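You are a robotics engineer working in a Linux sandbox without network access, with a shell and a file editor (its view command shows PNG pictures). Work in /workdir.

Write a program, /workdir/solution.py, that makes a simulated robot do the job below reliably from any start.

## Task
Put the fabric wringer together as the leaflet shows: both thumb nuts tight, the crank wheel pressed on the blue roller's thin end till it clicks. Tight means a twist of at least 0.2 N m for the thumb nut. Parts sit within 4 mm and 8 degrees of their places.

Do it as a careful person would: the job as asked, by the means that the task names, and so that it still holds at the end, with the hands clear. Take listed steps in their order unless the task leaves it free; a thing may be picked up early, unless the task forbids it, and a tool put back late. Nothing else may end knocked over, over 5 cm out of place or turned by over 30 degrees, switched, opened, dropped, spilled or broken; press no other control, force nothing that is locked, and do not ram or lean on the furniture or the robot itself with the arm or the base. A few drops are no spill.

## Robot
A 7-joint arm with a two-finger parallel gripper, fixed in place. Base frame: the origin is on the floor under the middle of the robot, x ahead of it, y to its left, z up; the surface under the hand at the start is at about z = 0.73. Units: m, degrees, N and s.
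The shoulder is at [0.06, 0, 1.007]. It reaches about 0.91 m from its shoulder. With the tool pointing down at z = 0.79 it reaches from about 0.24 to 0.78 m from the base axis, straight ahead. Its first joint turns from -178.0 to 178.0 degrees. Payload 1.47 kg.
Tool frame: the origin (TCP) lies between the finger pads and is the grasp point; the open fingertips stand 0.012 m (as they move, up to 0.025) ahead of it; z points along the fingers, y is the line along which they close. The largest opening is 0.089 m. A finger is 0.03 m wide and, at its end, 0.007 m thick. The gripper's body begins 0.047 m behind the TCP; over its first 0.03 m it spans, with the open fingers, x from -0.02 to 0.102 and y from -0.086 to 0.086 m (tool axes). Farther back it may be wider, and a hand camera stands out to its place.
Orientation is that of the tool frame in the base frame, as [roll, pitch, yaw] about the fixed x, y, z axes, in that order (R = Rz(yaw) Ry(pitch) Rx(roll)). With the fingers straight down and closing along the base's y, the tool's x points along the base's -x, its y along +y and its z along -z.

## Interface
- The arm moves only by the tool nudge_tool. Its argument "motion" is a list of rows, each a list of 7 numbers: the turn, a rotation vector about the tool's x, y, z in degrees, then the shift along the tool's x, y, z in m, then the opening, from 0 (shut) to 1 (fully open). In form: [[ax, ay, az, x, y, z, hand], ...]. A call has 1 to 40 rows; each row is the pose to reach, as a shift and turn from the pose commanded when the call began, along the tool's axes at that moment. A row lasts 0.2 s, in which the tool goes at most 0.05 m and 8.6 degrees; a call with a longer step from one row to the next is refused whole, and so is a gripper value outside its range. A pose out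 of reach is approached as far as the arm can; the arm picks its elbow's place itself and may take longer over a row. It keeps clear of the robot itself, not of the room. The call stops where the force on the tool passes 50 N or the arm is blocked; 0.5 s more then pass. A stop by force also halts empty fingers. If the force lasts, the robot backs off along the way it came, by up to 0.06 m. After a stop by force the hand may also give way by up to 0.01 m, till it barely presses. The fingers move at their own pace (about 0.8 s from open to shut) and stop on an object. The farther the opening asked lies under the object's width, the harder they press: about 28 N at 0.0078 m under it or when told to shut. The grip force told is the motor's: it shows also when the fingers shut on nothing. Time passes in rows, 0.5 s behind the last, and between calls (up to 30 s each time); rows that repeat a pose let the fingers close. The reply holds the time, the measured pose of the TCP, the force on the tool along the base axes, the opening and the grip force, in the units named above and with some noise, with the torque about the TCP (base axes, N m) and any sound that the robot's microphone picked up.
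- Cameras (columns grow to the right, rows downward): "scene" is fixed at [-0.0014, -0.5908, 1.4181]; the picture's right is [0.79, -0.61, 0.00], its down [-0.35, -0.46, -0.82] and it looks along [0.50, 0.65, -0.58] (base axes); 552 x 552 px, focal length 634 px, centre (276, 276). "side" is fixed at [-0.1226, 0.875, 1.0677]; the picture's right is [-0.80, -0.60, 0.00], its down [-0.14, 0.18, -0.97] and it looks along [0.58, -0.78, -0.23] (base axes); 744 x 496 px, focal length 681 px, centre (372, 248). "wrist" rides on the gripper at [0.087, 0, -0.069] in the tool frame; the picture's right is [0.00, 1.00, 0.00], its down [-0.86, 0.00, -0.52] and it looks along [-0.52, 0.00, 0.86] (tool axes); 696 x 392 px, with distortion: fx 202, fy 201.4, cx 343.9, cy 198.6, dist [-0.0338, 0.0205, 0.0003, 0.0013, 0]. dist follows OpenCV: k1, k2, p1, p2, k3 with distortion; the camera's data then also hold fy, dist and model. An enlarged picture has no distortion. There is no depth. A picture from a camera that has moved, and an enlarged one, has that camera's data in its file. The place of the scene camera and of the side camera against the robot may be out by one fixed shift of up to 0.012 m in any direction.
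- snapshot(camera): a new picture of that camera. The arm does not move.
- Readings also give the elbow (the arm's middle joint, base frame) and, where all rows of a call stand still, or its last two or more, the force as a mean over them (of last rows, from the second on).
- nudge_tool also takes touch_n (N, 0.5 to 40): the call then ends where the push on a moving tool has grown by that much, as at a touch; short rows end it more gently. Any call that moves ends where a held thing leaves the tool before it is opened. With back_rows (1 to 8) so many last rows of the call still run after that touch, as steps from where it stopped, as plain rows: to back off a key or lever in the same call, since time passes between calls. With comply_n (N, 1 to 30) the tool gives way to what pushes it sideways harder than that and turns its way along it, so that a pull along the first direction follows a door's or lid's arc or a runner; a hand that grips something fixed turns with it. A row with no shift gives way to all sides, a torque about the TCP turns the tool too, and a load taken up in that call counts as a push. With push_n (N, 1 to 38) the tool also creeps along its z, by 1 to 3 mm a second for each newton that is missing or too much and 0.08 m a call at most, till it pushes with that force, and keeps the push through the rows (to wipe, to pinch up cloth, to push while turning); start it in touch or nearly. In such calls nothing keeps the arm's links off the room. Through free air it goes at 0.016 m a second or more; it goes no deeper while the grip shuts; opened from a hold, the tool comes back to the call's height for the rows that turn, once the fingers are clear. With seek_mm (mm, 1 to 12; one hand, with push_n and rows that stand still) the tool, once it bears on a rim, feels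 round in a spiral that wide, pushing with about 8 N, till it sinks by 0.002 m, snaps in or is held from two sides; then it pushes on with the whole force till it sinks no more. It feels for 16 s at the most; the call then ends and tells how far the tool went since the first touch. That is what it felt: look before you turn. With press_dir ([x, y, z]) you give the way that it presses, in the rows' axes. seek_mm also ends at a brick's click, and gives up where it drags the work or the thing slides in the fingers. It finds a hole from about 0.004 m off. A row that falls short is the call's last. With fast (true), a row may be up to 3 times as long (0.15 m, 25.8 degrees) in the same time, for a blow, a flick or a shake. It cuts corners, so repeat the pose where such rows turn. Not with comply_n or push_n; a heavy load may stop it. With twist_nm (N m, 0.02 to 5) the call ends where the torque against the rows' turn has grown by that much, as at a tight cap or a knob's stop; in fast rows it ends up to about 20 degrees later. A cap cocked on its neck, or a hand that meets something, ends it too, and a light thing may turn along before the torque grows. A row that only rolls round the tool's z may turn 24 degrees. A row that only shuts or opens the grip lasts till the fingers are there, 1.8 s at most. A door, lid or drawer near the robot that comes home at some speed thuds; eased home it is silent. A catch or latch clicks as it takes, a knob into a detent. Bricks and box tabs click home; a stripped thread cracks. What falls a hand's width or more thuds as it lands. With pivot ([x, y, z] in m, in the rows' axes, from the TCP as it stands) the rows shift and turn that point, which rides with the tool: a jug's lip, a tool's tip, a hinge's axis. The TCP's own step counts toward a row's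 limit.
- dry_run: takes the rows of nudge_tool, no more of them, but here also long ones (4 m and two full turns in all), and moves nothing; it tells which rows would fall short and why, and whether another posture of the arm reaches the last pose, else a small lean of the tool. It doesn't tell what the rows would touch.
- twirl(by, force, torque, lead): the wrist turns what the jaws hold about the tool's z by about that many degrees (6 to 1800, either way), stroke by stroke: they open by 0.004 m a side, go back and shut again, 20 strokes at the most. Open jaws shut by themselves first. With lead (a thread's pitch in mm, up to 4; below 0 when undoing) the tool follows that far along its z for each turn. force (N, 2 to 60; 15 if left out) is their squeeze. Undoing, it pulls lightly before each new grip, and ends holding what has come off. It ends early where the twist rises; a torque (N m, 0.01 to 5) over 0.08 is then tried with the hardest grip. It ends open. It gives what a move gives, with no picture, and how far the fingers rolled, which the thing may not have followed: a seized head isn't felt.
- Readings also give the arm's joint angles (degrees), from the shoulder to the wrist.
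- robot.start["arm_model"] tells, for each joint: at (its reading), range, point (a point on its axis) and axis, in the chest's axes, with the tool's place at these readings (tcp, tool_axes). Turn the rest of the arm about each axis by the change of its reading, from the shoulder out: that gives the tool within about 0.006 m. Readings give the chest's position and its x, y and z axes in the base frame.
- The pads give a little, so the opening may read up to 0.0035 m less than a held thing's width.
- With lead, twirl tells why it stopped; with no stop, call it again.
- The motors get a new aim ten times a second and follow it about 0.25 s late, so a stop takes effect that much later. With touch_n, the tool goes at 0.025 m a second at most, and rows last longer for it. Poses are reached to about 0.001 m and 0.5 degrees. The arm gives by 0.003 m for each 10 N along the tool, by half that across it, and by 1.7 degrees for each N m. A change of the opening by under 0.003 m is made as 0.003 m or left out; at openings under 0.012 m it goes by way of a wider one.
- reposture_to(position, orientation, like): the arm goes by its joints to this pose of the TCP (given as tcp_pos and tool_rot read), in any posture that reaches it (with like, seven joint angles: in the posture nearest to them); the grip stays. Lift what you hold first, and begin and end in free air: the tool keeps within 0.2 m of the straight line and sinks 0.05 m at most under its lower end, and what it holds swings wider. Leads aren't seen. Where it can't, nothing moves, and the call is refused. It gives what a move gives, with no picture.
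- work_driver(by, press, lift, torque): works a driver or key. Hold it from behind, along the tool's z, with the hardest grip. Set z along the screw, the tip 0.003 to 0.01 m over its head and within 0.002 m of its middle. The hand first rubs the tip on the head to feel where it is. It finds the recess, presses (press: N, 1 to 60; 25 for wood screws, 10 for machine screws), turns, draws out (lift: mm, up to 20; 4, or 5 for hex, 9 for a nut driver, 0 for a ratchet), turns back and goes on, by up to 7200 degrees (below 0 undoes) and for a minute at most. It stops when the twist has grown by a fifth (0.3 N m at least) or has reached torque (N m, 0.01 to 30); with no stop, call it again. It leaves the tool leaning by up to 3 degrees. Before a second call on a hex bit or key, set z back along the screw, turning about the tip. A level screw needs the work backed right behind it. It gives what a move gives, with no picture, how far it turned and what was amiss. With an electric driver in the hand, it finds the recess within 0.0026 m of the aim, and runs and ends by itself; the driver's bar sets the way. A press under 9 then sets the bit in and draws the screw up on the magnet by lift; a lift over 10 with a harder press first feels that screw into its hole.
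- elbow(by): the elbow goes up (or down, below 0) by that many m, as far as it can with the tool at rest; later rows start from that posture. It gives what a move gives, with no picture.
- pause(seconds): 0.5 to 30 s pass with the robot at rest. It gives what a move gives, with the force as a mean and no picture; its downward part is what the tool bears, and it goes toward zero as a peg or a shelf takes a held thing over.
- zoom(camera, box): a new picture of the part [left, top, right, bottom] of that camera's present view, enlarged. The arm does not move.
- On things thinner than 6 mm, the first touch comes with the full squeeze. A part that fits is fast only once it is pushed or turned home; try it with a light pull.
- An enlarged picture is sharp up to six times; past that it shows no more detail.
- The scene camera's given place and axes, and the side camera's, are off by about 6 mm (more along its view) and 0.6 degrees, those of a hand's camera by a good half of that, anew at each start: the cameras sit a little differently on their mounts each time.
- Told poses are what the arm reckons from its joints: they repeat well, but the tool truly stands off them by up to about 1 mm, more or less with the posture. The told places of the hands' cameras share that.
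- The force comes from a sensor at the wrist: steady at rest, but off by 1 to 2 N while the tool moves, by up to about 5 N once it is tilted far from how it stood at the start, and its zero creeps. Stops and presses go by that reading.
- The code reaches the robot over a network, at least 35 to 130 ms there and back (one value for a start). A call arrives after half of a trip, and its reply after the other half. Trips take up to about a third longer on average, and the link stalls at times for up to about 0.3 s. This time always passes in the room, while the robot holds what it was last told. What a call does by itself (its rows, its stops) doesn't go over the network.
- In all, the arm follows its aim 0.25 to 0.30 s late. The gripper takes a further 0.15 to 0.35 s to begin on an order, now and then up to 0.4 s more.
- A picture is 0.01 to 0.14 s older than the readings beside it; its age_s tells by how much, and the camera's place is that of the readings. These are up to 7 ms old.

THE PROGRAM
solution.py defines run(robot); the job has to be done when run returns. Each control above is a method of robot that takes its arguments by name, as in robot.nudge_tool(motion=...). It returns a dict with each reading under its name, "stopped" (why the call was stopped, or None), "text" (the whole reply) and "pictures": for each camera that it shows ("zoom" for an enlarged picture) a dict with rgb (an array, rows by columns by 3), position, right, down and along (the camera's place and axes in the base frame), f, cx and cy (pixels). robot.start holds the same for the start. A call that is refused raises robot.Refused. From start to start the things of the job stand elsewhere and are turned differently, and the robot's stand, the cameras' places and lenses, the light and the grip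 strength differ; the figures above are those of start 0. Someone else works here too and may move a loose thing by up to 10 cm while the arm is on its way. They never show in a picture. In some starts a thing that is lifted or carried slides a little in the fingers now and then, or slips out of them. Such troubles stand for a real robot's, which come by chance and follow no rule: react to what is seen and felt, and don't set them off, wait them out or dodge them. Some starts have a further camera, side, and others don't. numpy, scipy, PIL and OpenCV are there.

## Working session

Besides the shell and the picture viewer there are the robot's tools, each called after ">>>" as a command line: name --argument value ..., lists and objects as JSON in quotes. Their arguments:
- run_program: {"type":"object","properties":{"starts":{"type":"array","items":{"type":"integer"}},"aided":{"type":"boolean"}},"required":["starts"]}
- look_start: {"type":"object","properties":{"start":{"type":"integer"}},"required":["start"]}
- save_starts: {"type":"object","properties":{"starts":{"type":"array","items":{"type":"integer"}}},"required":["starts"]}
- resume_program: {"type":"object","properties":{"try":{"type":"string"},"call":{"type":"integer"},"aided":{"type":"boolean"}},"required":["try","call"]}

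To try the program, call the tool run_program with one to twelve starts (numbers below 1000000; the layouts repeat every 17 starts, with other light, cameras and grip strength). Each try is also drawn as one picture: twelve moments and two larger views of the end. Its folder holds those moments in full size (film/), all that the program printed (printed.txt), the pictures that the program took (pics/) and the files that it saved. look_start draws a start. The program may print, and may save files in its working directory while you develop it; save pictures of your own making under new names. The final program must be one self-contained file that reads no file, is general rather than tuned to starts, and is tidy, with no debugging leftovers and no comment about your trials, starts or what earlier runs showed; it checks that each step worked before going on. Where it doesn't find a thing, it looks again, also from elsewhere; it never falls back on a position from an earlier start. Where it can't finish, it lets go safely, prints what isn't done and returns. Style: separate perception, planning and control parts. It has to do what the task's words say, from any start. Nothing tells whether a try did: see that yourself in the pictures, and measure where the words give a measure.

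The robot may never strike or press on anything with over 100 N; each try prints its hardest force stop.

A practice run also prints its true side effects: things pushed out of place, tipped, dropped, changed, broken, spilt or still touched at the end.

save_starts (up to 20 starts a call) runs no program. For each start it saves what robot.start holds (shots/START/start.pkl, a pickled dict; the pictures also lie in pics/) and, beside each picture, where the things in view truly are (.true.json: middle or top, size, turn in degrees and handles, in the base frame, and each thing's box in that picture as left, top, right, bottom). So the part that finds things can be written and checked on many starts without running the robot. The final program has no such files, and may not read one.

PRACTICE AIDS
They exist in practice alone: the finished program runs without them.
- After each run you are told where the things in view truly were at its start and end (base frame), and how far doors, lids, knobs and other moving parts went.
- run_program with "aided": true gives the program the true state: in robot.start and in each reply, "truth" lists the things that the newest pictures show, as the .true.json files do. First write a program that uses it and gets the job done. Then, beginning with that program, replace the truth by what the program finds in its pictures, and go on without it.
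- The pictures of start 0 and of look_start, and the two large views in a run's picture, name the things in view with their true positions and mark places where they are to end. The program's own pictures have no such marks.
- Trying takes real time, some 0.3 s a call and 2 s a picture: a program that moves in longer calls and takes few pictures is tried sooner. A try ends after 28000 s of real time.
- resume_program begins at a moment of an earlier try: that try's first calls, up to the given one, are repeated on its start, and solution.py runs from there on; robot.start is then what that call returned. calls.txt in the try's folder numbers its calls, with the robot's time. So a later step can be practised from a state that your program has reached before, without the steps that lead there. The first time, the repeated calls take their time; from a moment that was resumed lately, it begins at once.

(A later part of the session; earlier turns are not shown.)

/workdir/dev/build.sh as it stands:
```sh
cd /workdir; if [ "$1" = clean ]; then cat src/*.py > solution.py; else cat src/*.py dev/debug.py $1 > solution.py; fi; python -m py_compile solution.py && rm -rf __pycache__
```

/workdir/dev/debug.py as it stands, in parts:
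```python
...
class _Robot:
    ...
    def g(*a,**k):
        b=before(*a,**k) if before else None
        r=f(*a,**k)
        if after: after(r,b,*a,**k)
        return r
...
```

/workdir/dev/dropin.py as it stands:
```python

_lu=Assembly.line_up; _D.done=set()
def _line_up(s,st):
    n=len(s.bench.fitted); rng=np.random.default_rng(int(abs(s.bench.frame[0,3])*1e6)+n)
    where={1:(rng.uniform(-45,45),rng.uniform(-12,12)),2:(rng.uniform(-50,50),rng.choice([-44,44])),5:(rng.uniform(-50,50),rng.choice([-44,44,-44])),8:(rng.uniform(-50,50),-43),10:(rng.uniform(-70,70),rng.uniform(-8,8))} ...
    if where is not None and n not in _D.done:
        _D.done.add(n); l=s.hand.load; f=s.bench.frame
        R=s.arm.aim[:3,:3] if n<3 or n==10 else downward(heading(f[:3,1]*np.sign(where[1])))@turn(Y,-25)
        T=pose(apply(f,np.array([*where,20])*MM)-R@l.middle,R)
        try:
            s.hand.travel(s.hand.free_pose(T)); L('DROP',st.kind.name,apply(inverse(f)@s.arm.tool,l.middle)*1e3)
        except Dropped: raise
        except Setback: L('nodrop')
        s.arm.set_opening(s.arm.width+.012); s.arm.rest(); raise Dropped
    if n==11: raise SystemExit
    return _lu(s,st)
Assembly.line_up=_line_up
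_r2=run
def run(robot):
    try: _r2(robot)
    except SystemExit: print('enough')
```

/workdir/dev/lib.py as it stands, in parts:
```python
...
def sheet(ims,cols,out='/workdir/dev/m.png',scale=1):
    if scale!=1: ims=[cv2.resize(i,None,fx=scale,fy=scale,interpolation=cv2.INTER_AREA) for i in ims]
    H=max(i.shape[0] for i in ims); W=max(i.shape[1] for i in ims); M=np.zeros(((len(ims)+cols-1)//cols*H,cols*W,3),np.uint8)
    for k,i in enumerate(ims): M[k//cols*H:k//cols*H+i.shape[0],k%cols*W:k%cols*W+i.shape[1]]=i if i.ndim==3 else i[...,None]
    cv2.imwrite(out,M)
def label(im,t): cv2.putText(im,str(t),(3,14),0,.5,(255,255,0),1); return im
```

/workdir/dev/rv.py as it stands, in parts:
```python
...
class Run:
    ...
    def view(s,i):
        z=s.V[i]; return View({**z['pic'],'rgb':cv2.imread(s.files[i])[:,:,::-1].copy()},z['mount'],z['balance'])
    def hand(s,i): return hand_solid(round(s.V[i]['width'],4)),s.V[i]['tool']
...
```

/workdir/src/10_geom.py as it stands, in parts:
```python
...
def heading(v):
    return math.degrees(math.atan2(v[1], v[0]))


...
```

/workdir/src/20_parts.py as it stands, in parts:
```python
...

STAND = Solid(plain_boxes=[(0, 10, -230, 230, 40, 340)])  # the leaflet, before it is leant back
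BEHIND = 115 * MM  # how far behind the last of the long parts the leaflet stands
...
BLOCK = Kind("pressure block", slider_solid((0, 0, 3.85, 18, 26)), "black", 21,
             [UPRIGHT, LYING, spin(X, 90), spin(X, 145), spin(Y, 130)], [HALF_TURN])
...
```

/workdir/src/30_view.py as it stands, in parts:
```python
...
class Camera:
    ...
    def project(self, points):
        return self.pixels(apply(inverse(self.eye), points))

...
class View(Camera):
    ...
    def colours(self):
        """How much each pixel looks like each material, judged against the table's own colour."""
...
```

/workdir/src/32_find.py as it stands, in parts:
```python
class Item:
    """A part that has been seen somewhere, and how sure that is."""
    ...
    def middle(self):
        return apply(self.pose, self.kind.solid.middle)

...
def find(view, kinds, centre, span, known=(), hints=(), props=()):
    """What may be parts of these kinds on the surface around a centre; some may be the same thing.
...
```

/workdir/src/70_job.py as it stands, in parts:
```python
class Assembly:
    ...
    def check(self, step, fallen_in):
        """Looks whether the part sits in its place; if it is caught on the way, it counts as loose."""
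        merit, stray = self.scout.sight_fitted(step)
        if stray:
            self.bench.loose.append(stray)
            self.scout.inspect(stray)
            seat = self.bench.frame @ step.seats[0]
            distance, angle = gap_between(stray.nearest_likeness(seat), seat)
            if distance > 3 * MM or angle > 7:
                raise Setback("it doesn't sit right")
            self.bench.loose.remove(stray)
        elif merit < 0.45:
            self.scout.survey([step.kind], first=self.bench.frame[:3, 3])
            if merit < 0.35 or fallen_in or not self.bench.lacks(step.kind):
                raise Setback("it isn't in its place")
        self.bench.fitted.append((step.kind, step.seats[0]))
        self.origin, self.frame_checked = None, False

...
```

View /workdir/dev/m.png

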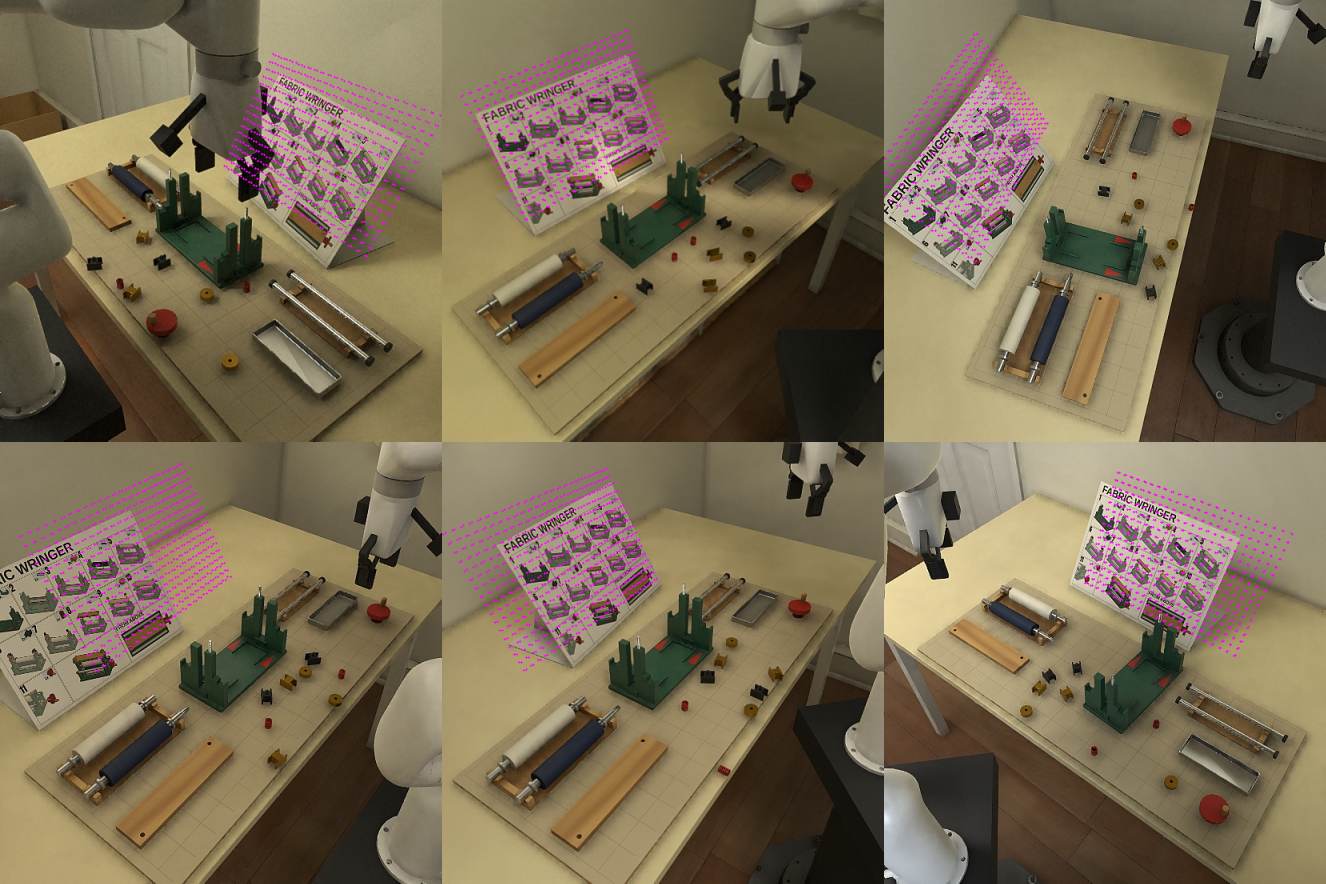

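```bash
cd /workdir; sed -i 's/(0, 10, -230, 230, 40, 340)/(0, 10, -380, 380, 40, 320)/' src/20_parts.py; export OMP_NUM_THREADS=1; (python dev/p1.py 0 1 2 3 4 5 6 7 > /tmp/p3_a.txt 2>&1 &) ; python dev/p1.py 8 9 10 11 12 13 14 15 16 > /tmp/p3_b.txt 2>&1; sleep 5; for x in a b; do diff <(cut -d' ' -f1,3- /tmp/p2_$x.txt) <(cut -d' ' -f1,3- /tmp/p3_$x.txt) | grep '^[<>]' | sort -k2,2n -s; done; cat /tmp/p3_a.txt /tmp/p3_b.txt | wc -l
```

```text
< 0 pan0.7 bea2.0(t15>15) bea2.2(t15>15)n rol0.4 rol0.5 blo0.7d2 blo1.8d2 spr0.4 spr<shift 1.1 t15>15>0.3 bar0.3 nut0.3 nut1.2 rod1.3(t0>40)d0 rod2.3(t0>40)d0 whe0.7(t45>52)
> 0 pan0.7 bea2.0(t15>15) bea2.2(t15>15)n rol0.4 rol0.5 blo0.7d2 blo1.8d2 spr0.4 spr<shift 1.1 t15>15>0.3 bar0.3 nut0.3 nut1.2 rod1.3(t0>35)d0 rod2.3(t0>40)d0 whe0.7(t45>52)
< 5 pan0.7 bea1.7 bea1.2(t15>15) rol0.4 rol0.4 blo0.6d2 blo1.9(t15>15)d2 spr0.3 spr1.6 bar0.3 nut0.3 nut<shift 0.7 t15>15>0.3 rod1.2(t0>40)d0 rod3.3(t0>35)d0 whe1.0(t45>52)
> 5 pan0.7 bea1.7 bea1.2(t15>15) rol0.4 rol0.4 blo0.6d2 blo1.9(t15>15)d2 spr0.3 spr1.6 bar0.3 nut0.3 nut<shift 0.7 t15>15>0.3 rod1.3(t0>35)d0 rod3.3(t0>35)d0 whe1.0(t45>52)
< 7 pan0.7 bea1.8 bea1.7(t15>15) rol0.4 rol0.5 blo0.7d2 blo1.3d2 spr0.3 spr<shift 0.8 t0>0><shift 6.4 t58>32>0.3 bar0.3 nut0.5 nut0.6 rod1.3(t0>40)d0 rod2.9(t0>35)d0 whe1.0(t45>52)
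> 7 pan0.7 bea1.8 bea1.7(t15>15) rol0.4 rol0.5 blo0.7d2 blo1.3d2 spr0.3 spr<shift 0.8 t0>0><shift 6.4 t58>32>0.3 bar0.3 nut0.5 nut0.6 rod1.3(t0>35)d0 rod2.9(t0>35)d0 whe1.0(t45>52)
< 8 pan0.9 bea1.5(t15>15) bea1.6(t15>15) rol0.7 rol1.1(t10>0) blo0.6d2 blo0.7d2 spr0.4 spr0.5 bar0.5 nut0.4 nut0.4 rod4.6(t0>12)d22 rod3.0(t0>40)d0 whe1.3(t45>45)
> 8 pan0.9 bea1.5(t15>15) bea1.6(t15>15) rol0.7 rol1.1(t10>0) blo0.6d2 blo0.7d2 spr0.4 spr0.5 bar0.5 nut0.4 nut0.4 rod4.6(t0>12)d22 rod3.0(t0>40)d0 whe1.3(t45>45)
17
```

```bash
cd /workdir; grep -H -B6 -A8 "fitted spring 0.42" runs/03*/log.txt | cut -c1-210 | sed 's/^runs.//'
```

```text
037_start57/log.txt-521 846s   ease True 10.7 [ 0.3 -0.3 10.7]
037_start57/log.txt-522 847s   feel False from [ 0.3 -0.5 -0.6] at [105.    1.  157.1] off [ 0.4 -0.1 -0.7] F [-0.1 -0.3  0.2] T [ 4. -2.  0.] w 0.014
037_start57/log.txt-522 847s   ease True 4.5 [0.4 0.1 4.3]
037_start57/log.txt-528 853s   frame pic132 0.78 0.27 [0.2 0.7 1.5][ 0.  0. -0.]
037_start57/log.txt-531 859s   frame pic133 0.8 0.35 [ 0.  -0.8 -1.2][0. 0. 0.]
037_start57/log.txt-534 866s   frame pic134 0.88 0.32 [-0.4  0.5  0.6][ 0.  0. -0.]
037_start57/log.txt:534 866s  fitted spring 0.42 None pic132:0.42/0.57 pic133:0.32/0.42 pic134:0.27/0.36 true[  1.3  -0.3 -18.3] tilt1
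037_start57/log.txt-564 913s survey bar94 nut92 wheel89 spring86 nut83 rod62 rod55
037_start57/log.txt-564 913s STEP spring 1
037_start57/log.txt-570 923s   locate ('spring', 0.98)
037_start57/log.txt-570 923s  confirm spring pic146 [-1.6  0.7 -0.7][-0.3  0.5  0. ] up 1.0 z 0.0 true[ 1.3 -0.   0.7] tilt0
037_start57/log.txt-570 923s  pick spring cost 0.3 tilt 0 0 drop 5 open 30 [-36. -16.  25. 153.  11.  42. -10.]
037_start57/log.txt-574 928s   feel False from [-0.1  0.4  0.1] at [ -88.7 -149.5   39.4] off [-0.3  0.4  0.1] F [0.  0.  0.4] T [ 0.  2. -1.] w 0.0296
037_start57/log.txt-576 930s SETBACK the fingers didn't close on the part ['fit', 'put_in', 'fetch', 'take', 'grip']
037_start57/log.txt-577 931s STEP spring 2
```

```bash
cd /workdir; sed -i 's/elif merit < 0.45:/elif merit < 0.5:/' src/70_job.py; bash dev/build.sh dev/dropin.py; rm -rf runs/036*/pics runs/037*/pics
```

```text
(no output)
```

>>> run_program --starts '[51,56,57,62]' --aided true

```text
start 51: the program ran to its end; ended at 1908 s after 1127 calls; force stops 1, the hardest at 50 N; side effects: wr nut2 is still touched; picture: runs/038_start51/film.png
truly, at the start (base frame, m): wringer frame middle [0.499, 0.102, 0.819], turned -90.0 degrees; drip pan middle [0.438, -0.228, 0.747], turned -90.0 degrees; blue drive roller middle [0.489, 0.397, 0.764], turned 180.0 degrees; white roller middle [0.561, 0.407, 0.764], turned 180.0 degrees; top bar middle [0.389, 0.407, 0.745], turned -90.0 degrees; brass bearing middle [0.404, 0.214, 0.748], turned -45.0 degrees; pressure block middle [0.28, 0.197, 0.752], turned 60.0 degrees; red spring middle [0.292, 0.11, 0.749], turned -168.0 degrees; guide rod middle [0.523, -0.198, 0.757], turned 0.0 degrees; brass bearing middle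 [0.298, 0.074, 0.748], turned -68.0 degrees; pressure block middle [0.393, 0.116, 0.752], turned -91.0 degrees; red spring middle [0.482, -0.05, 0.749], turned -165.0 degrees; guide rod middle [0.571, -0.198, 0.757], turned 0.0 degrees; thumb nut middle [0.408, -0.019, 0.746], turned -84.0 degrees; thumb nut middle [0.343, -0.172, 0.746], turned -90.0 degrees; crank wheel middle [0.295, -0.039, 0.767], turned -177.0 degrees
truly, at the end (base frame, m): wringer frame middle [0.498, 0.102, 0.819], turned -90.0 degrees; drip pan middle [0.499, 0.101, 0.76], turned 90.0 degrees; blue drive roller middle [0.499, 0.093, 0.791], turned 180.0 degrees; white roller middle [0.497, 0.102, 0.827], turned -180.0 degrees; top bar middle [0.498, 0.103, 0.879], turned -90.0 degrees; brass bearing middle [0.499, 0.207, 0.775], turned 91.0 degrees; pressure block middle [0.499, -0.003, 0.847], turned -90.0 degrees; red spring middle [0.499, -0.003, 0.862], turned 165.0 degrees; guide rod middle [0.523, -0.198, 0.757], turned 0.0 degrees; brass bearing middle [0.499, -0.003, 0.775], turned -90.0 degrees; pressure block middle [0.499, 0.207, 0.847], turned -90.0 degrees; guide rod middle [0.571, -0.198, 0.757], turned 0.0 degrees; thumb nut middle [0.516, -0.003, 0.892], turned 46.0 degrees; thumb nut middle [0.499, 0.123, 0.912], turned -97.0 degrees; crank wheel middle [0.295, -0.039, 0.767], turned -177.0 degrees; beige work board middle [0.454, 0.102, 0.734], turned -90.0 degrees
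drip pan: the fingers met something on the way down
drip pan: it isn't where it was seen
drip pan: it isn't where it was seen
drip pan: it isn't where it was seen
bearing: the part left the fingers
bearing: it isn't in its place
bearing: the part left the fingers
bearing: it isn't in its place
pressure block: the part left the fingers
pressure block: it isn't in its place
pressure block: it has slid in the fingers
pressure block: the part left the fingers
pressure block: it isn't in its place
spring: the part left the fingers
spring: it isn't in its place
spring: the hand can't get at it
spring: the hand can't get at it
spring: the part left the fingers
thumb nut: the part left the fingers
real 2049 cpu 321
enough

start 56: the program ran to its end; ended at 1372 s after 832 calls; force stops 0; side effects: none; picture: runs/038_start56/film.png
truly, at the start (base frame, m): wringer frame middle [0.488, -0.03, 0.819], turned -90.0 degrees; drip pan middle [0.428, -0.36, 0.747], turned -90.0 degrees; blue drive roller middle [0.478, 0.265, 0.764], turned -180.0 degrees; white roller middle [0.55, 0.275, 0.764], turned -180.0 degrees; top bar middle [0.378, 0.275, 0.745], turned -90.0 degrees; brass bearing middle [0.278, 0.068, 0.748], turned 123.0 degrees; pressure block middle [0.273, -0.161, 0.752], turned -105.0 degrees; red spring middle [0.281, 0.0, 0.749], turned 75.0 degrees; guide rod middle [0.513, -0.33, 0.757], turned 0.0 degrees; brass bearing middle [0.336, 0.041, 0.748], turned 101.0 degrees; pressure block middle [0.383, 0.062, 0.752], turned 172.0 degrees; red spring middle [0.366, 0.105, 0.749], turned 17.0 degrees; guide rod middle [0.561, -0.33, 0.757], turned 0.0 degrees; thumb nut middle [0.267, -0.081, 0.746], turned -122.0 degrees; thumb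 nut middle [0.373, -0.132, 0.746], turned 55.0 degrees; crank wheel middle [0.328, -0.4, 0.767], turned -90.0 degrees
truly, at the end (base frame, m): wringer frame middle [0.488, -0.03, 0.819], turned -90.0 degrees; drip pan middle [0.488, -0.03, 0.76], turned -90.0 degrees; blue drive roller middle [0.488, -0.039, 0.791], turned -180.0 degrees; white roller middle [0.489, -0.03, 0.827], turned 0.0 degrees; top bar middle [0.378, 0.275, 0.745], turned -90.0 degrees; brass bearing middle [0.489, -0.135, 0.775], turned -91.0 degrees; pressure block middle [0.639, 0.024, 0.741], turned 146.0 degrees; red spring middle [0.281, 0.0, 0.749], turned 75.0 degrees; guide rod middle [0.513, -0.33, 0.757], turned 0.0 degrees; brass bearing middle [0.488, 0.075, 0.775], turned -91.0 degrees; pressure block middle [0.488, -0.135, 0.847], turned -91.0 degrees; red spring middle [0.366, 0.105, 0.749], turned 17.0 degrees; guide rod middle [0.561, -0.33, 0.757], turned 0.0 degrees; thumb nut middle [0.267, -0.081, 0.746], turned -122.0 degrees; thumb nut middle [0.373, -0.132, 0.746], turned 55.0 degrees; crank wheel middle [0.328, -0.4, 0.767], turned -90.0 degrees
bearing: the part left the fingers
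bearing: it isn't in its place
bearing: the hand can't get at it
bearing: the part left the fingers
bearing: it isn't in its place
pressure block: the part left the fingers
pressure block: it isn't in its place
pressure block: it isn't where it was seen
pressure block: it isn't where it was seen
pressure block: it isn't where it was seen
pressure block: it isn't where it was seen
pressure block: it isn't where it was seen
pressure block: it isn't where it was seen
pressure block: it isn't where it was seen
pressure block: it isn't where it was seen
Not fitted: pressure block, spring, spring, top bar, thumb nut, thumb nut, guide rod, guide rod, crank wheel
real 1319 cpu 258

start 57: the program ran to its end; ended at 1469 s after 831 calls; force stops 0; side effects: wr nut1 is still touched; picture: runs/038_start57/film.png
truly, at the start (base frame, m): wringer frame middle [0.543, -0.154, 0.819], turned -89.0 degrees; drip pan middle [0.486, -0.484, 0.747], turned -89.0 degrees; blue drive roller middle [0.53, 0.141, 0.764], turned -179.0 degrees; white roller middle [0.602, 0.152, 0.764], turned -179.0 degrees; top bar middle [0.43, 0.15, 0.745], turned -89.0 degrees; brass bearing middle [0.427, -0.19, 0.748], turned 89.0 degrees; pressure block middle [0.439, -0.126, 0.752], turned 39.0 degrees; red spring middle [0.393, -0.067, 0.749], turned -129.0 degrees; guide rod middle [0.571, -0.453, 0.757], turned 1.0 degrees; brass bearing middle [0.332, -0.007, 0.748], turned -7.0 degrees; pressure block middle [0.427, -0.289, 0.752], turned 140.0 degrees; red spring middle [0.352, -0.283, 0.749], turned 28.0 degrees; guide rod middle [0.619, -0.453, 0.757], turned 1.0 degrees; thumb nut middle [0.323, -0.206, 0.746], turned 52.0 degrees; thumb nut middle [0.416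, -0.239, 0.746], turned 6.0 degrees; crank wheel middle [0.386, -0.525, 0.767], turned -89.0 degrees
truly, at the end (base frame, m): wringer frame middle [0.543, -0.154, 0.819], turned -90.0 degrees; drip pan middle [0.542, -0.153, 0.76], turned -90.0 degrees; blue drive roller middle [0.544, -0.164, 0.791], turned -180.0 degrees; white roller middle [0.542, -0.154, 0.827], turned 0.0 degrees; top bar middle [0.543, -0.154, 0.879], turned 91.0 degrees; brass bearing middle [0.544, -0.259, 0.775], turned 90.0 degrees; pressure block middle [0.541, -0.048, 0.847], turned 90.0 degrees; red spring middle [0.543, -0.259, 0.862], turned -119.0 degrees; guide rod middle [0.571, -0.453, 0.757], turned 1.0 degrees; brass bearing middle [0.542, -0.048, 0.775], turned 90.0 degrees; pressure block middle [0.543, -0.258, 0.847], turned 90.0 degrees; red spring middle [0.542, -0.049, 0.862], turned -111.0 degrees; guide rod middle [0.619, -0.453, 0.757], turned 1.0 degrees; thumb nut middle [0.546, -0.189, 0.913], turned 53.0 degrees; thumb nut middle [0.561, -0.258, 0.892], turned -8.0 degrees; crank wheel middle [0.386, -0.525, 0.767], turned -89.0 degrees
bearing: the part left the fingers
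bearing: it isn't in its place
bearing: the part left the fingers
bearing: it isn't in its place
bearing: it isn't where it was seen
pressure block: the part left the fingers
pressure block: it isn't in its place
spring: the part left the fingers
spring: it isn't in its place
thumb nut: the part left the fingers
real 1610 cpu 222
enough

start 62: the program ran to its end; ended at 1674 s after 987 calls; force stops 0; side effects: wr nut1 is still touched; picture: runs/038_start62/film.png
truly, at the start (base frame, m): wringer frame middle [0.638, 0.02, 0.819], turned -90.0 degrees; drip pan middle [0.578, -0.31, 0.747], turned -90.0 degrees; blue drive roller middle [0.628, 0.315, 0.764], turned -180.0 degrees; white roller middle [0.7, 0.325, 0.764], turned -180.0 degrees; top bar middle [0.528, 0.325, 0.745], turned -90.0 degrees; brass bearing middle [0.44, 0.068, 0.748], turned 88.0 degrees; pressure block middle [0.608, -0.131, 0.752], turned -12.0 degrees; red spring middle [0.436, -0.01, 0.749], turned -144.0 degrees; guide rod middle [0.663, -0.28, 0.757], turned 0.0 degrees; brass bearing middle [0.537, 0.134, 0.748], turned -62.0 degrees; pressure block middle [0.433, 0.108, 0.752], turned -115.0 degrees; red spring middle [0.571, -0.131, 0.749], turned -43.0 degrees; guide rod middle [0.711, -0.28, 0.757], turned 0.0 degrees; thumb nut middle [0.49, 0.043, 0.746], turned -26.0 degrees; thumb nut middle [0.417, -0.133, 0.746], turned 32.0 degrees; crank wheel middle [0.478, -0.35, 0.767], turned -90.0 degrees
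truly, at the end (base frame, m): wringer frame middle [0.638, 0.02, 0.819], turned -90.0 degrees; drip pan middle [0.639, 0.02, 0.76], turned 90.0 degrees; blue drive roller middle [0.638, 0.01, 0.791], turned 180.0 degrees; white roller middle [0.639, 0.021, 0.827], turned 180.0 degrees; top bar middle [0.639, 0.02, 0.879], turned -90.0 degrees; brass bearing middle [0.638, -0.085, 0.775], turned -90.0 degrees; pressure block middle [0.638, 0.126, 0.847], turned 90.0 degrees; red spring middle [0.638, -0.086, 0.862], turned -139.0 degrees; guide rod middle [0.663, -0.28, 0.757], turned 0.0 degrees; brass bearing middle [0.638, 0.125, 0.775], turned 91.0 degrees; pressure block middle [0.639, -0.085, 0.847], turned -90.0 degrees; red spring middle [0.638, 0.126, 0.862], turned 166.0 degrees; guide rod middle [0.711, -0.28, 0.757], turned 0.0 degrees; thumb nut middle [0.64, 0.01, 0.913], turned -23.0 degrees; thumb nut middle [0.656, -0.085, 0.892], turned 20.0 degrees; crank wheel middle [0.478, -0.35, 0.767], turned -90.0 degrees
bearing: the part left the fingers
bearing: it isn't in its place
bearing: the part left the fingers
bearing: it isn't in its place
bearing: the part left the fingers
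bearing: the fingers didn't close on the part
bearing: it isn't where it was seen
pressure block: the part left the fingers
pressure block: it isn't in its place
pressure block: it has slid in the fingers
spring: the part left the fingers
spring: it isn't in its place
spring: the part left the fingers
spring: the part left the fingers
thumb nut: the part left the fingers
real 1840 cpu 252
enough
```

```bash
cd /workdir; sed -n 1,32p runs/038_start51/log.txt | cut -c1-190; grep -B6 -A3 "passed" runs/038_start51/log.txt | cut -c1-200; echo; grep -A26 "DROP pressure" runs/038_start56/log.txt | cut -c1-170
```

```text
1 4s   reposture True [ 40.1 -22.3   1.1 121.9   0.6  65.6  -0.2]
14 19s calib [-3.2 -0.3 -0.1][-0.  -0.   0.1] [498.9 102.7 738.7]
17 32s   feel False from [-0.2 -0.1 -0.1] at [ 0.4 -0.2 57.8] off [ 0.4 -0.2 -0.2] F [ 0.1 -0.1  0. ] T [ 1.  1. -2.] w 0.0195
18 34s   feel True from [ 0.4 -0.2 -0.2] at [-0.2  0.7 38.5] off [-0.2  0.7 20.5] F [-0.3  0.2  0.9] T [-3. -2.  1.] w 0.0195
18 34s   floor 0.5
19 36s touch [-3.2 -0.6  0.3][-0.  -0.   0.1] [498.9 102.7 739.2]
28 54s survey bar93 nut87 block85 nut85 pan83 roller82 spring82 wheel81 bearing75 roller75 bearing71 block68 rod66 spring65 rod64
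28 54s STEP drip pan 1
34 66s   locate ('drip pan', 0.94)
34 66s  confirm drip pan pic9 [2.2 0.8 1. ][0. 0. 1.] up 1.0 z 0.0 true[-0.8 -1.4 -0.2] tilt0
34 66s  pick drip pan cost 0.7 tilt 0 0 drop 0 open 72 [-13.   5. -16. 134.   2.  41.  61.]
38 72s   feel True from [ 0.2 -0.3  0.3] at [310.8 -61.3  33.4] off [-0.2  0.2  5.3] F [-0.1 -0.   1.2] T [0. 5. 0.] w 0.0719
38 72s SETBACK the fingers met something on the way down ['fit', 'put_in', 'fetch', 'take', 'grip']
39 72s STEP drip pan 2
46 82s   locate None
46 82s SETBACK it isn't where it was seen ['fit', 'put_in', 'fetch', 'take', 'approach', 'confirm']
46 82s STEP drip pan 3
77 142s survey wheel94 bar93 nut91 nut89 spring89 spring87 block86 roller82 block79 bearing79 bearing79 roller75 rod66 rod64 pan51
77 142s  inspect drip pan
83 154s   locate None
83 154s SETBACK it isn't where it was seen ['fit', 'put_in', 'fetch', 'inspect', 'confirm']
83 154s STEP drip pan 4
114 214s survey wheel94 bar93 spring89 nut89 spring88 nut86 block85 block83 roller82 bearing80 bearing79 roller75 rod66 rod64 pan41
114 214s  inspect drip pan
120 226s   locate None
120 226s SETBACK it isn't where it was seen ['fit', 'put_in', 'fetch', 'inspect', 'confirm']
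120 226s STEP drip pan 5
151 287s survey wheel94 bar93 spring91 nut90 spring90 block87 nut86 roller82 block82 bearing82 bearing78 roller75 rod66 rod64 pan41
157 295s   locate ('drip pan', 0.84)
157 295s  confirm drip pan pic47 [ 3.9  0.1 -0.8][0.  0.  1.4] up 1.0 z 0.0 true[-0.1 -3.1 -0.2] tilt0
157 295s  pick drip pan cost 0.7 tilt 0 0 drop 0 open 72 [-25.  -3.   4. 143.   0.  40.  70.]
161 300s   feel False from [0.2 0.2 0.3] at [237.5 -74.5  28.3] off [0.2 0.6 0.2] F [-0.1  0.1  0.1] T [1. 2. 1.] w 0.0719
926 1476s survey wheel94 bar93 nut90 nut89 rod66 rod64
932 1484s in wringer spring49[ -2.3 -56.   20.7]true[ 2.  -0.5 -0.8] tilt90
932 1484s  inspect spring
938 1488s   locate ('spring', 0.72)
938 1488s  confirm spring pic235 [0.5 1.7 0.7][18.7 -0.   0. ] up 0.0 z 20.1 true[ 0.4 -0.5 -0.3] tilt90
942 1501s   feel False from [0.2 0.5 0.4] at [ -2.5 -54.1  59.9] off [-0.2  0.3  0.6] F [ 0.2 -0.  -0.2] T [2. 5. 0.] w 0.0
943 1502s   ! nudge_tool stopped in row 5: the force on the tool passed its limit at 50 N (the readings are from after the stop); the commanded pose is now the measured one
943 1502s   feel True from [-0.2  0.3  0.6] at [ -2.1 -54.   51.4] off [ 0.2  0.4 18.1] F [-0.2  0.6  0.4] T [-5. -4.  1.] w 0.0
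945 1506s   feel False from [0.3 0.1 0.4] at [ -2.4 -94.3  49.7] off [-0.1 -0.3 -0.7] F [ 0.9  0.6 -3.3] T [ 5. -2.  0.] w 0.0
946 1506s  drag spring [-40.   0.   0.]

481 817s DROP pressure block [-39.5  44.3 120.5]
483 819s SETBACK the part left the fingers ['fit', 'put_in', '_line_up']
483 819s STEP pressure block 2
486 823s   frame pic122 0.33 0.29 [-1.8  0.1  0.4][0. 0. 0.]
489 826s   frame pic123 0.91 0.35 [0.1 0.1 0.2][ 0.  0. -0.]
492 831s   frame pic124 0.91 0.31 [ 0.3  0.2 -0. ][0. 0. 0.]
492 831s  fitted pressure block 0.3 None pic122:0.30/0.23 pic123:0.12/0.10 pic124:0.06/0.05 true[-104.7  197.2  -95.6] tilt0
495 837s survey bar96 nut88 wheel87 spring83 nut80 block73 block72 spring67 rod67 rod61
495 837s SETBACK it isn't in its place ['fit', 'check']
495 837s STEP pressure block 3
501 847s   locate ('pressure block', 0.95)
501 847s  confirm pressure block pic127 [ 0.6  2.  -0.6][ 0.7 -0.1 -1.6] up 1.0 z 0.0 true[ 0.5 -0.8 -0.2] tilt0
501 847s  pick pressure block cost 2.0 tilt 15 15 drop 2 open 37 [-14. -17.  15. 157.  28.  42.  75.]
505 854s   feel False from [ 0.2 -0.9 -0.6] at [ -87.4 -105.9   29.3] off [ 0.2 -0.3 -0.8] F [0.1 0.3 0.1] T [-5.  4.  1.] w 0.0372
507 855s   load pic128 0.94 [-0.7  0.2  0.2][0.  0.1 0.3] true[ 1.3 -0.4 -1.1] tilt0 hold 0.86
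511 862s   load pic129 0.66 [-0.   0.3  0. ][ 0.  -0.  -0.1] true[ 1.2  0.1 -0.6] tilt0 
511 862s   frame pic129 0.84 0.47 [-0.1 -0.1  0.7][0. 0. 0.]
513 865s   load pic130 0.68 [-0.   0.4 -0. ][ 0.  -0.  -0.1] true[ 0.9 -0.9 -0.8] tilt0 
513 865s   frame pic130 0.86 0.41 [ 0.2 -0.1  0.2][0. 0. 0.]
516 870s   feel False from [-0.7  0.7 -1. ] at [104.6   6.1 153.4] off [-0.  -0.2 -1. ] F [-0.7  0.2 -0.6] T [-5. -7.  0.] w 0.0212
516 870s   ease True 28.7 [ 0.4 -0.6 28.7]
517 872s   feel False from [-0.  -0.2 -1. ] at [104.1   6.2 127.1] off [-0.5 -0.1 -0.6] F [-0.1  0.3  0.4] T [-3.  4.  3.] w 0.0212
517 872s   ease True 2.0 [-0.1 -0.5  2.4]
523 878s   frame pic131 0.71 0.29 [ 0.3  0.  -0.2][0. 0. 0.]
523 878s  fitted pressure block 0.76 None pic131:0.76/0.76 true[ 0.4  0.6 -1.3] tilt4
523 878s STEP pressure block 1
523 878s  inspect pressure block
```

```bash
cd /workdir; cat > /tmp/v.py <<'X'
exec(open('/workdir/dev/rv.py').read())
R=Run('038_start51')
for i in (9,10,11,22,23,34,35,47):
    z=R.V[i]; print(i,z['n'],z['by'],[(n,p[:3,3].round(3),round(heading(p[:3,0])),round(m,2)) for n,p,m in z['loose'] if 'pan' in n],[(t['centre'],t['yaw']) for t in z['truth'] if 'pan' in t['name']])
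sheet([label(np.clip(R.view(i).rgb[:,:,::-1]*1.3,0,255).astype(np.uint8),i) for i in (9,10,11,12,22,23,34,35,47)],3,scale=.6)
X
OMP_NUM_THREADS=1 python /tmp/v.py;  grep -A40 "^523 878s  inspect" runs/038_start56/log.txt | cut -c1-170 | head -24
```

```text
9 34 confirm [('drip pan', array([ 0.44, -0.23,  0.74]), 89, 0.83)] [([0.438, -0.228, 0.747], -90.0)]
10 43 confirm [('drip pan', array([ 0.44, -0.23,  0.74]), 90, np.float64(0.94))] [([0.425, -0.156, 0.747], -90.0)]
11 46 confirm [('drip pan', array([ 0.44, -0.23,  0.74]), 90, np.float64(0.94))] [([0.425, -0.156, 0.747], -90.0)]
22 80 confirm [('drip pan', array([0.14, 0.13, 0.74]), 90, 0.51)] [([0.425, -0.156, 0.747], -90.0)]
23 83 confirm [('drip pan', array([0.14, 0.13, 0.74]), 90, 0.51)] [([0.425, -0.156, 0.747], -90.0)]
34 117 confirm [('drip pan', array([0.13, 0.14, 0.74]), 90, np.float64(0.41))] [([0.425, -0.156, 0.747], -90.0)]
35 120 confirm [('drip pan', array([0.13, 0.14, 0.74]), 90, np.float64(0.41))] [([0.425, -0.156, 0.747], -90.0)]
47 157 confirm [('drip pan', array([ 0.42, -0.16,  0.74]), 89, np.float64(0.41))] [([0.425, -0.156, 0.747], -90.0)]
523 878s  inspect pressure block
529 884s   locate None
529 884s SETBACK it isn't where it was seen ['fit', 'put_in', 'fetch', 'inspect', 'confirm']
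529 884s STEP pressure block 2
560 937s survey bar96 wheel93 spring89 nut88 nut86 spring81 rod67 rod61 block45
566 947s in wringer block45[  35.  -245.1   14.8]true[245.7 -68.6  92.2] tilt4
566 947s  inspect pressure block
572 952s   locate None
572 952s SETBACK it isn't where it was seen ['fit', 'put_in', 'fetch', 'inspect', 'confirm']
572 952s STEP pressure block 3
603 1006s survey bar96 wheel93 spring90 nut88 nut86 spring78 rod67 rod61 block43
609 1016s in wringer block43[ 453.5 -255.    13.4]true[254.3 349.9  93.7] tilt4
615 1025s   locate None
615 1025s SETBACK it isn't where it was seen ['fit', 'put_in', 'fetch', 'take', 'approach', 'confirm']
615 1025s STEP pressure block 4
646 1079s survey bar96 wheel93 nut90 spring88 nut88 spring84 rod67 rod61 block47
652 1089s in wringer block47[ 131.9 -330.9   12. ]true[331.3  28.5  95. ] tilt4
658 1096s   locate None
658 1096s SETBACK it isn't where it was seen ['fit', 'put_in', 'fetch', 'take', 'approach', 'confirm']
658 1096s STEP pressure block 5
689 1149s survey bar96 wheel94 spring89 spring89 nut88 nut85 rod67 rod61 block41
695 1159s in wringer block41[ 445.9 -265.2   10. ]true[264.6 342.3  97. ] tilt4
695 1159s  inspect pressure block
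701 1164s   locate None
```

View /workdir/dev/m.png

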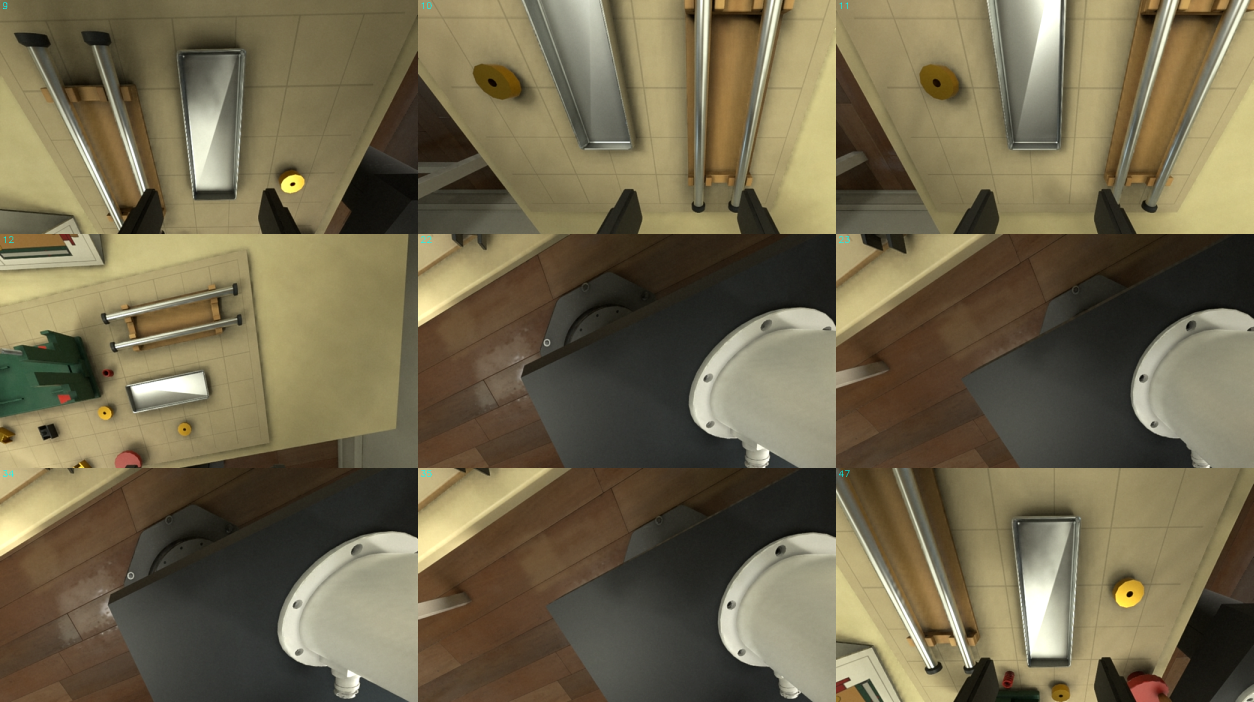

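```bash
cd /workdir; cat > /tmp/v.py <<'X'
exec(open('/workdir/dev/rv.py').read())
R=Run('038_start56')
P=np.array([.639,.024,.741]); ims=[]
for i in list(range(125,127))+list(range(132,144)):
    z=R.V[i]; v=R.view(i); px=v.project(P)
    print(i,z['n'],z['by'],[(p[:3,3].round(3),round(m,2)) for n,p,m in z['loose'] if 'block' in n],[(t['centre'],t['tilt']) for t in z['truth'] if 'block' in t['name'] and t['centre'][2]<.8],px.round())
    im=np.clip(v.rgb[:,:,::-1]*1.3,0,255).astype(np.uint8).copy(); cv2.circle(im,(int(px[0]),int(px[1])),22,(255,0,255),1)
    if len(ims)<9: ims.append(label(im,i))
sheet(ims,3,scale=.6)
X
OMP_NUM_THREADS=1 python /tmp/v.py
```

```text
125 495 look_around [(array([0.38, 0.06, 0.74]), 0.86)] [([0.639, 0.024, 0.741], 90), ([0.383, 0.062, 0.752], 0)] [296.  93.]
126 498 confirm [(array([0.38, 0.06, 0.74]), 0.73), (array([0.65, 0.01, 0.75]), 0.72)] [([0.639, 0.024, 0.741], 90), ([0.383, 0.062, 0.752], 0)] [-442.  144.]
132 526 confirm [(array([0.65, 0.01, 0.75]), 0.72)] [([0.639, 0.024, 0.741], 90)] [374. 178.]
133 529 confirm [(array([0.65, 0.01, 0.75]), 0.72)] [([0.639, 0.024, 0.741], 90)] [337. 179.]
134 532 look_around [] [([0.639, 0.024, 0.741], 90)] [348. 206.]
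135 535 look_around [(array([0.64, 0.03, 0.76]), np.float64(0.41))] [([0.639, 0.024, 0.741], 90)] [ 25. 110.]
136 538 look_around [(array([0.64, 0.03, 0.76]), np.float64(0.41))] [([0.639, 0.024, 0.741], 90)] [291.   4.]
137 541 look_around [(array([ 0.23, -0.06,  0.76]), 0.45)] [([0.639, 0.024, 0.741], 90)] [584.  74.]
138 544 look_around [(array([ 0.23, -0.06,  0.76]), 0.45)] [([0.639, 0.024, 0.741], 90)] [440. 152.]
139 547 look_around [(array([ 0.23, -0.06,  0.76]), 0.45)] [([0.639, 0.024, 0.741], 90)] [165. 167.]
140 550 look_around [(array([ 0.23, -0.06,  0.76]), 0.45)] [([0.639, 0.024, 0.741], 90)] [  54. -102.]
141 553 look_around [(array([ 0.23, -0.06,  0.76]), 0.45)] [([0.639, 0.024, 0.741], 90)] [ 521. -153.]
142 556 look_around [(array([ 0.23, -0.06,  0.76]), 0.45)] [([0.639, 0.024, 0.741], 90)] [766. 177.]
143 560 look_around [(array([ 0.23, -0.06,  0.76]), 0.45)] [([0.639, 0.024, 0.741], 90)] [-134.  213.]
```

View /workdir/dev/m.png

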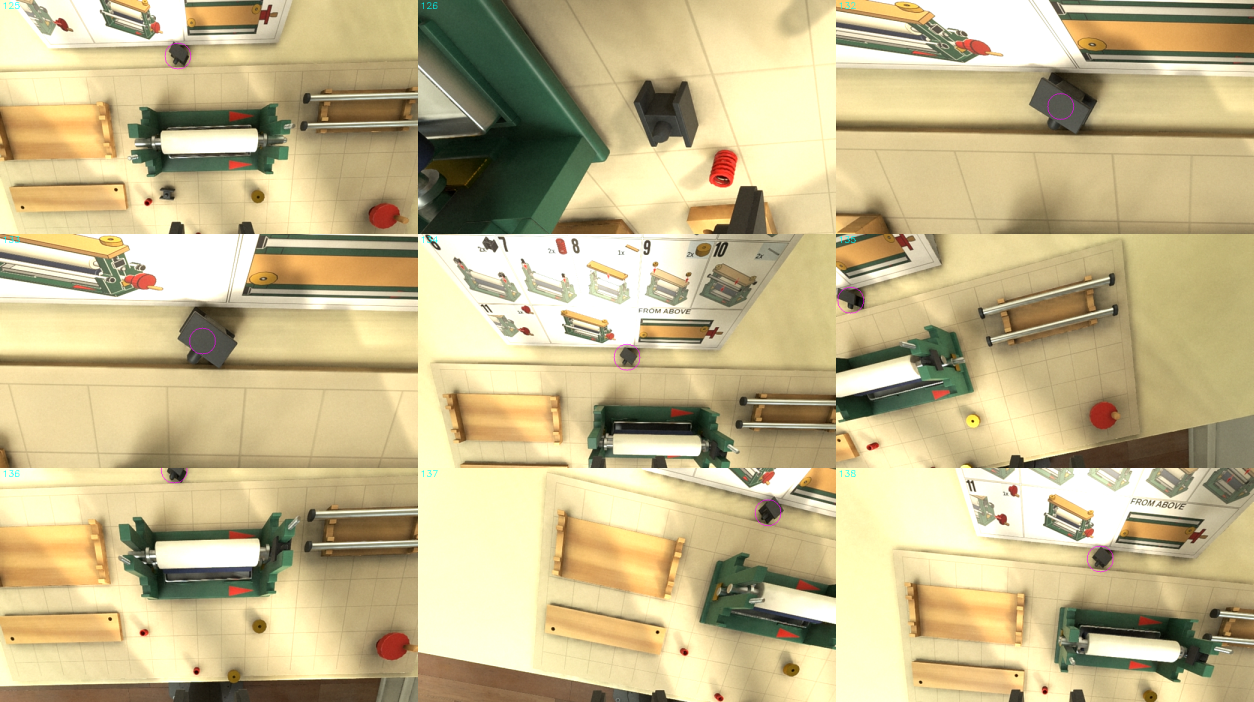

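```bash
cd /workdir; sed -n '/^class View/,/^class Unknown/p' src/30_view.py | head -90; cat > /tmp/v.py <<'X'
exec(open('/workdir/dev/rv.py').read())
R=Run('038_start56'); ims=[]
it=[Item(BLOCK,p,m) for n,p,m in R.V[132]['loose'] if 'block' in n][0]
for i in (132,133,126):
    v=R.view(i); c=it.middle*(1,1,0)+R.V[i]['height']*Z
    f=find(v,[BLOCK],c,0.11,[R.hand(i)],[it])
    print(i,[(round(g.merit,2),g.middle.round(3)) for g in f], v.rgb[170:186,330:345].mean((0,1)))
    ims+=[v.rgb[:,:,::-1].copy(),(v.colours['black']*255).astype(np.uint8),(v.colours['table']*255).astype(np.uint8)]
sheet(ims,3,scale=.5)
X
OMP_NUM_THREADS=1 python /tmp/v.py
```

```text
class View(Camera):
    """A picture without distortion.

    mount corrects the place that is told for its camera.  balance is the table's colour in an
    earlier picture, which stands in when this one shows too little of the table.
    """

    def __init__(self, picture, mount=np.eye(4), balance=None):
        self.rgb = np.asarray(picture["rgb"])
        axes = squared(np.array([picture["right"], picture["down"], picture["along"]]).T)
        self.told = pose(picture["position"], axes)
        super().__init__(self.told @ inverse(mount), picture["f"], (picture["cx"], picture["cy"]),
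                         self.rgb.shape[1::-1])
        self.tones = cv2.GaussianBlur(np.log(self.rgb.astype(np.float32) + 25), (0, 0), 0.9)
        self.smooth = cv2.GaussianBlur(self.rgb, (0, 0), 0.8)
        red, green, blue = np.log(self.smooth.astype(np.float32) + 8).transpose(2, 0, 1)
        self.hues = warm, cold, _ = np.array([red - green, blue - green, green])
        beige = (np.abs(warm - 0.15) < 0.2) & (np.abs(cold + 0.4) < 0.28) & (green > 4.2)
        if balance is None or beige.mean() > 0.35:
            balance = np.median(self.hues[:, beige | (not beige.any())], axis=1)
        self.balance = balance

    def colours(self):
        """How much each pixel looks like each material, judged against the table's own colour."""
        warm, cold, light = self.hues - self.balance[:, None, None]
        around = cv2.resize(ndimage.median_filter(light[::12, ::12], 9), tuple(self.size))
        glint = ramp(light - np.maximum(around, 0), 0.15, 0.3) * (self.smooth[..., 0] > 245)
        plain = ramp(np.abs(warm), 0.25, 0.17)
        grey = plain * ramp(cold, 0.04, 0.11) * ramp(cold, 0.42, 0.34)
        return {
            "green": ramp(warm, -0.13, -0.25) * ramp(cold, 0.35, 0.25),
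            "red": ramp(warm, 0.3, 0.5),
            "blue": ramp(cold, 0.25, 0.38) * ramp(light, -0.2, -0.4),
            "brass": np.maximum(ramp(cold, -0.28, -0.48) * ramp(warm, 0.6, 0.45), glint),
            "black": plain * ramp(light - np.maximum(around, -0.3), -0.45, -0.75)
                     * ramp(cold, -0.3, -0.1),
            "steel": grey * ramp(light, -1.3, -1.0),
            "white": grey * ramp(light, -0.35, -0.05),
            "wood": ramp(warm - cold, 0.05, 0.15) * ramp(cold, -0.5, -0.4) * ramp(warm, 0.4, 0.3)
                    * ramp(light, -0.6, -0.35),
            "table": ramp(np.hypot(warm, cold), 0.25, 0.15) * ramp(light, -0.8, -0.55),
        }

    def layers(self):
        return np.dstack([self.tones, 0.3 * self.colours["red"].astype(np.float32)])

    def find_edges(self, pixels, normals, reach, by_red):
        """Offset along each normal of the likeliest edge within reach, and its contrast.

        by_red: the points at which only a change from red to not red counts.
        """
        offsets = np.arange(-reach - 1.5, reach + 1.6, 0.5)
        tangents = normals[:, ::-1] * (1, -1)
        line = pixels[:, None] + offsets[:, None] * normals[:, None] - 0.5
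        profile = np.mean([cv2.remap(self.layers, (line + k * tangents[:, None]).astype(np.float32),
                                     None, cv2.INTER_LINEAR, borderMode=cv2.BORDER_REPLICATE)
                           for k in (-1.5, 0, 1.5)], axis=0)
        profile *= np.where(by_red[:, None, None], (0, 0, 0, 1), (1, 1, 1, 0))
        slope = np.linalg.norm(profile[:, 4:] - profile[:, :-4], axis=2)
        before, here, after = slope[:, :-2], slope[:, 1:-1], slope[:, 2:]
        offsets = offsets[3:-3]
        merit = np.where((here >= after) & (here > before),
                         np.sqrt(here) * np.exp(-(offsets / reach) ** 2), 0)
        best = np.arange(len(pixels)), merit.argmax(axis=1)
        bend = np.minimum(before[best] - 2 * here[best] + after[best], -1e-9)
        return (offsets[best[1]] + np.clip(0.25 * (before[best] - after[best]) / bend, -0.5, 0.5),
                np.where(merit[best] > 0, here[best], 0))


class Unknown:
132 [(0.4, array([0.66, 0.01, 0.75])), (0.36, array([0.65, 0.01, 0.75])), (0.4, array([0.65, 0.01, 0.75])), (0.36, array([0.65, 0.01, 0.75])), (0.0, array([0.64, 0.02, 0.75]))] [77.8  76.47 65.24]
133 [(0.28, array([0.65, 0.01, 0.75])), (0.32, array([0.65, 0.02, 0.75])), (0.25, array([0.65, 0.02, 0.75])), (0.32, array([0.65, 0.02, 0.75])), (0.26, array([0.64, 0.02, 0.75])), (0.22, array([0.64, 0.02, 0.75]))] [64.09 64.05 57.35]
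126 [(0.0, array([0.64, 0.02, 0.75]))] [162.08 148.03 110.2 ]
```

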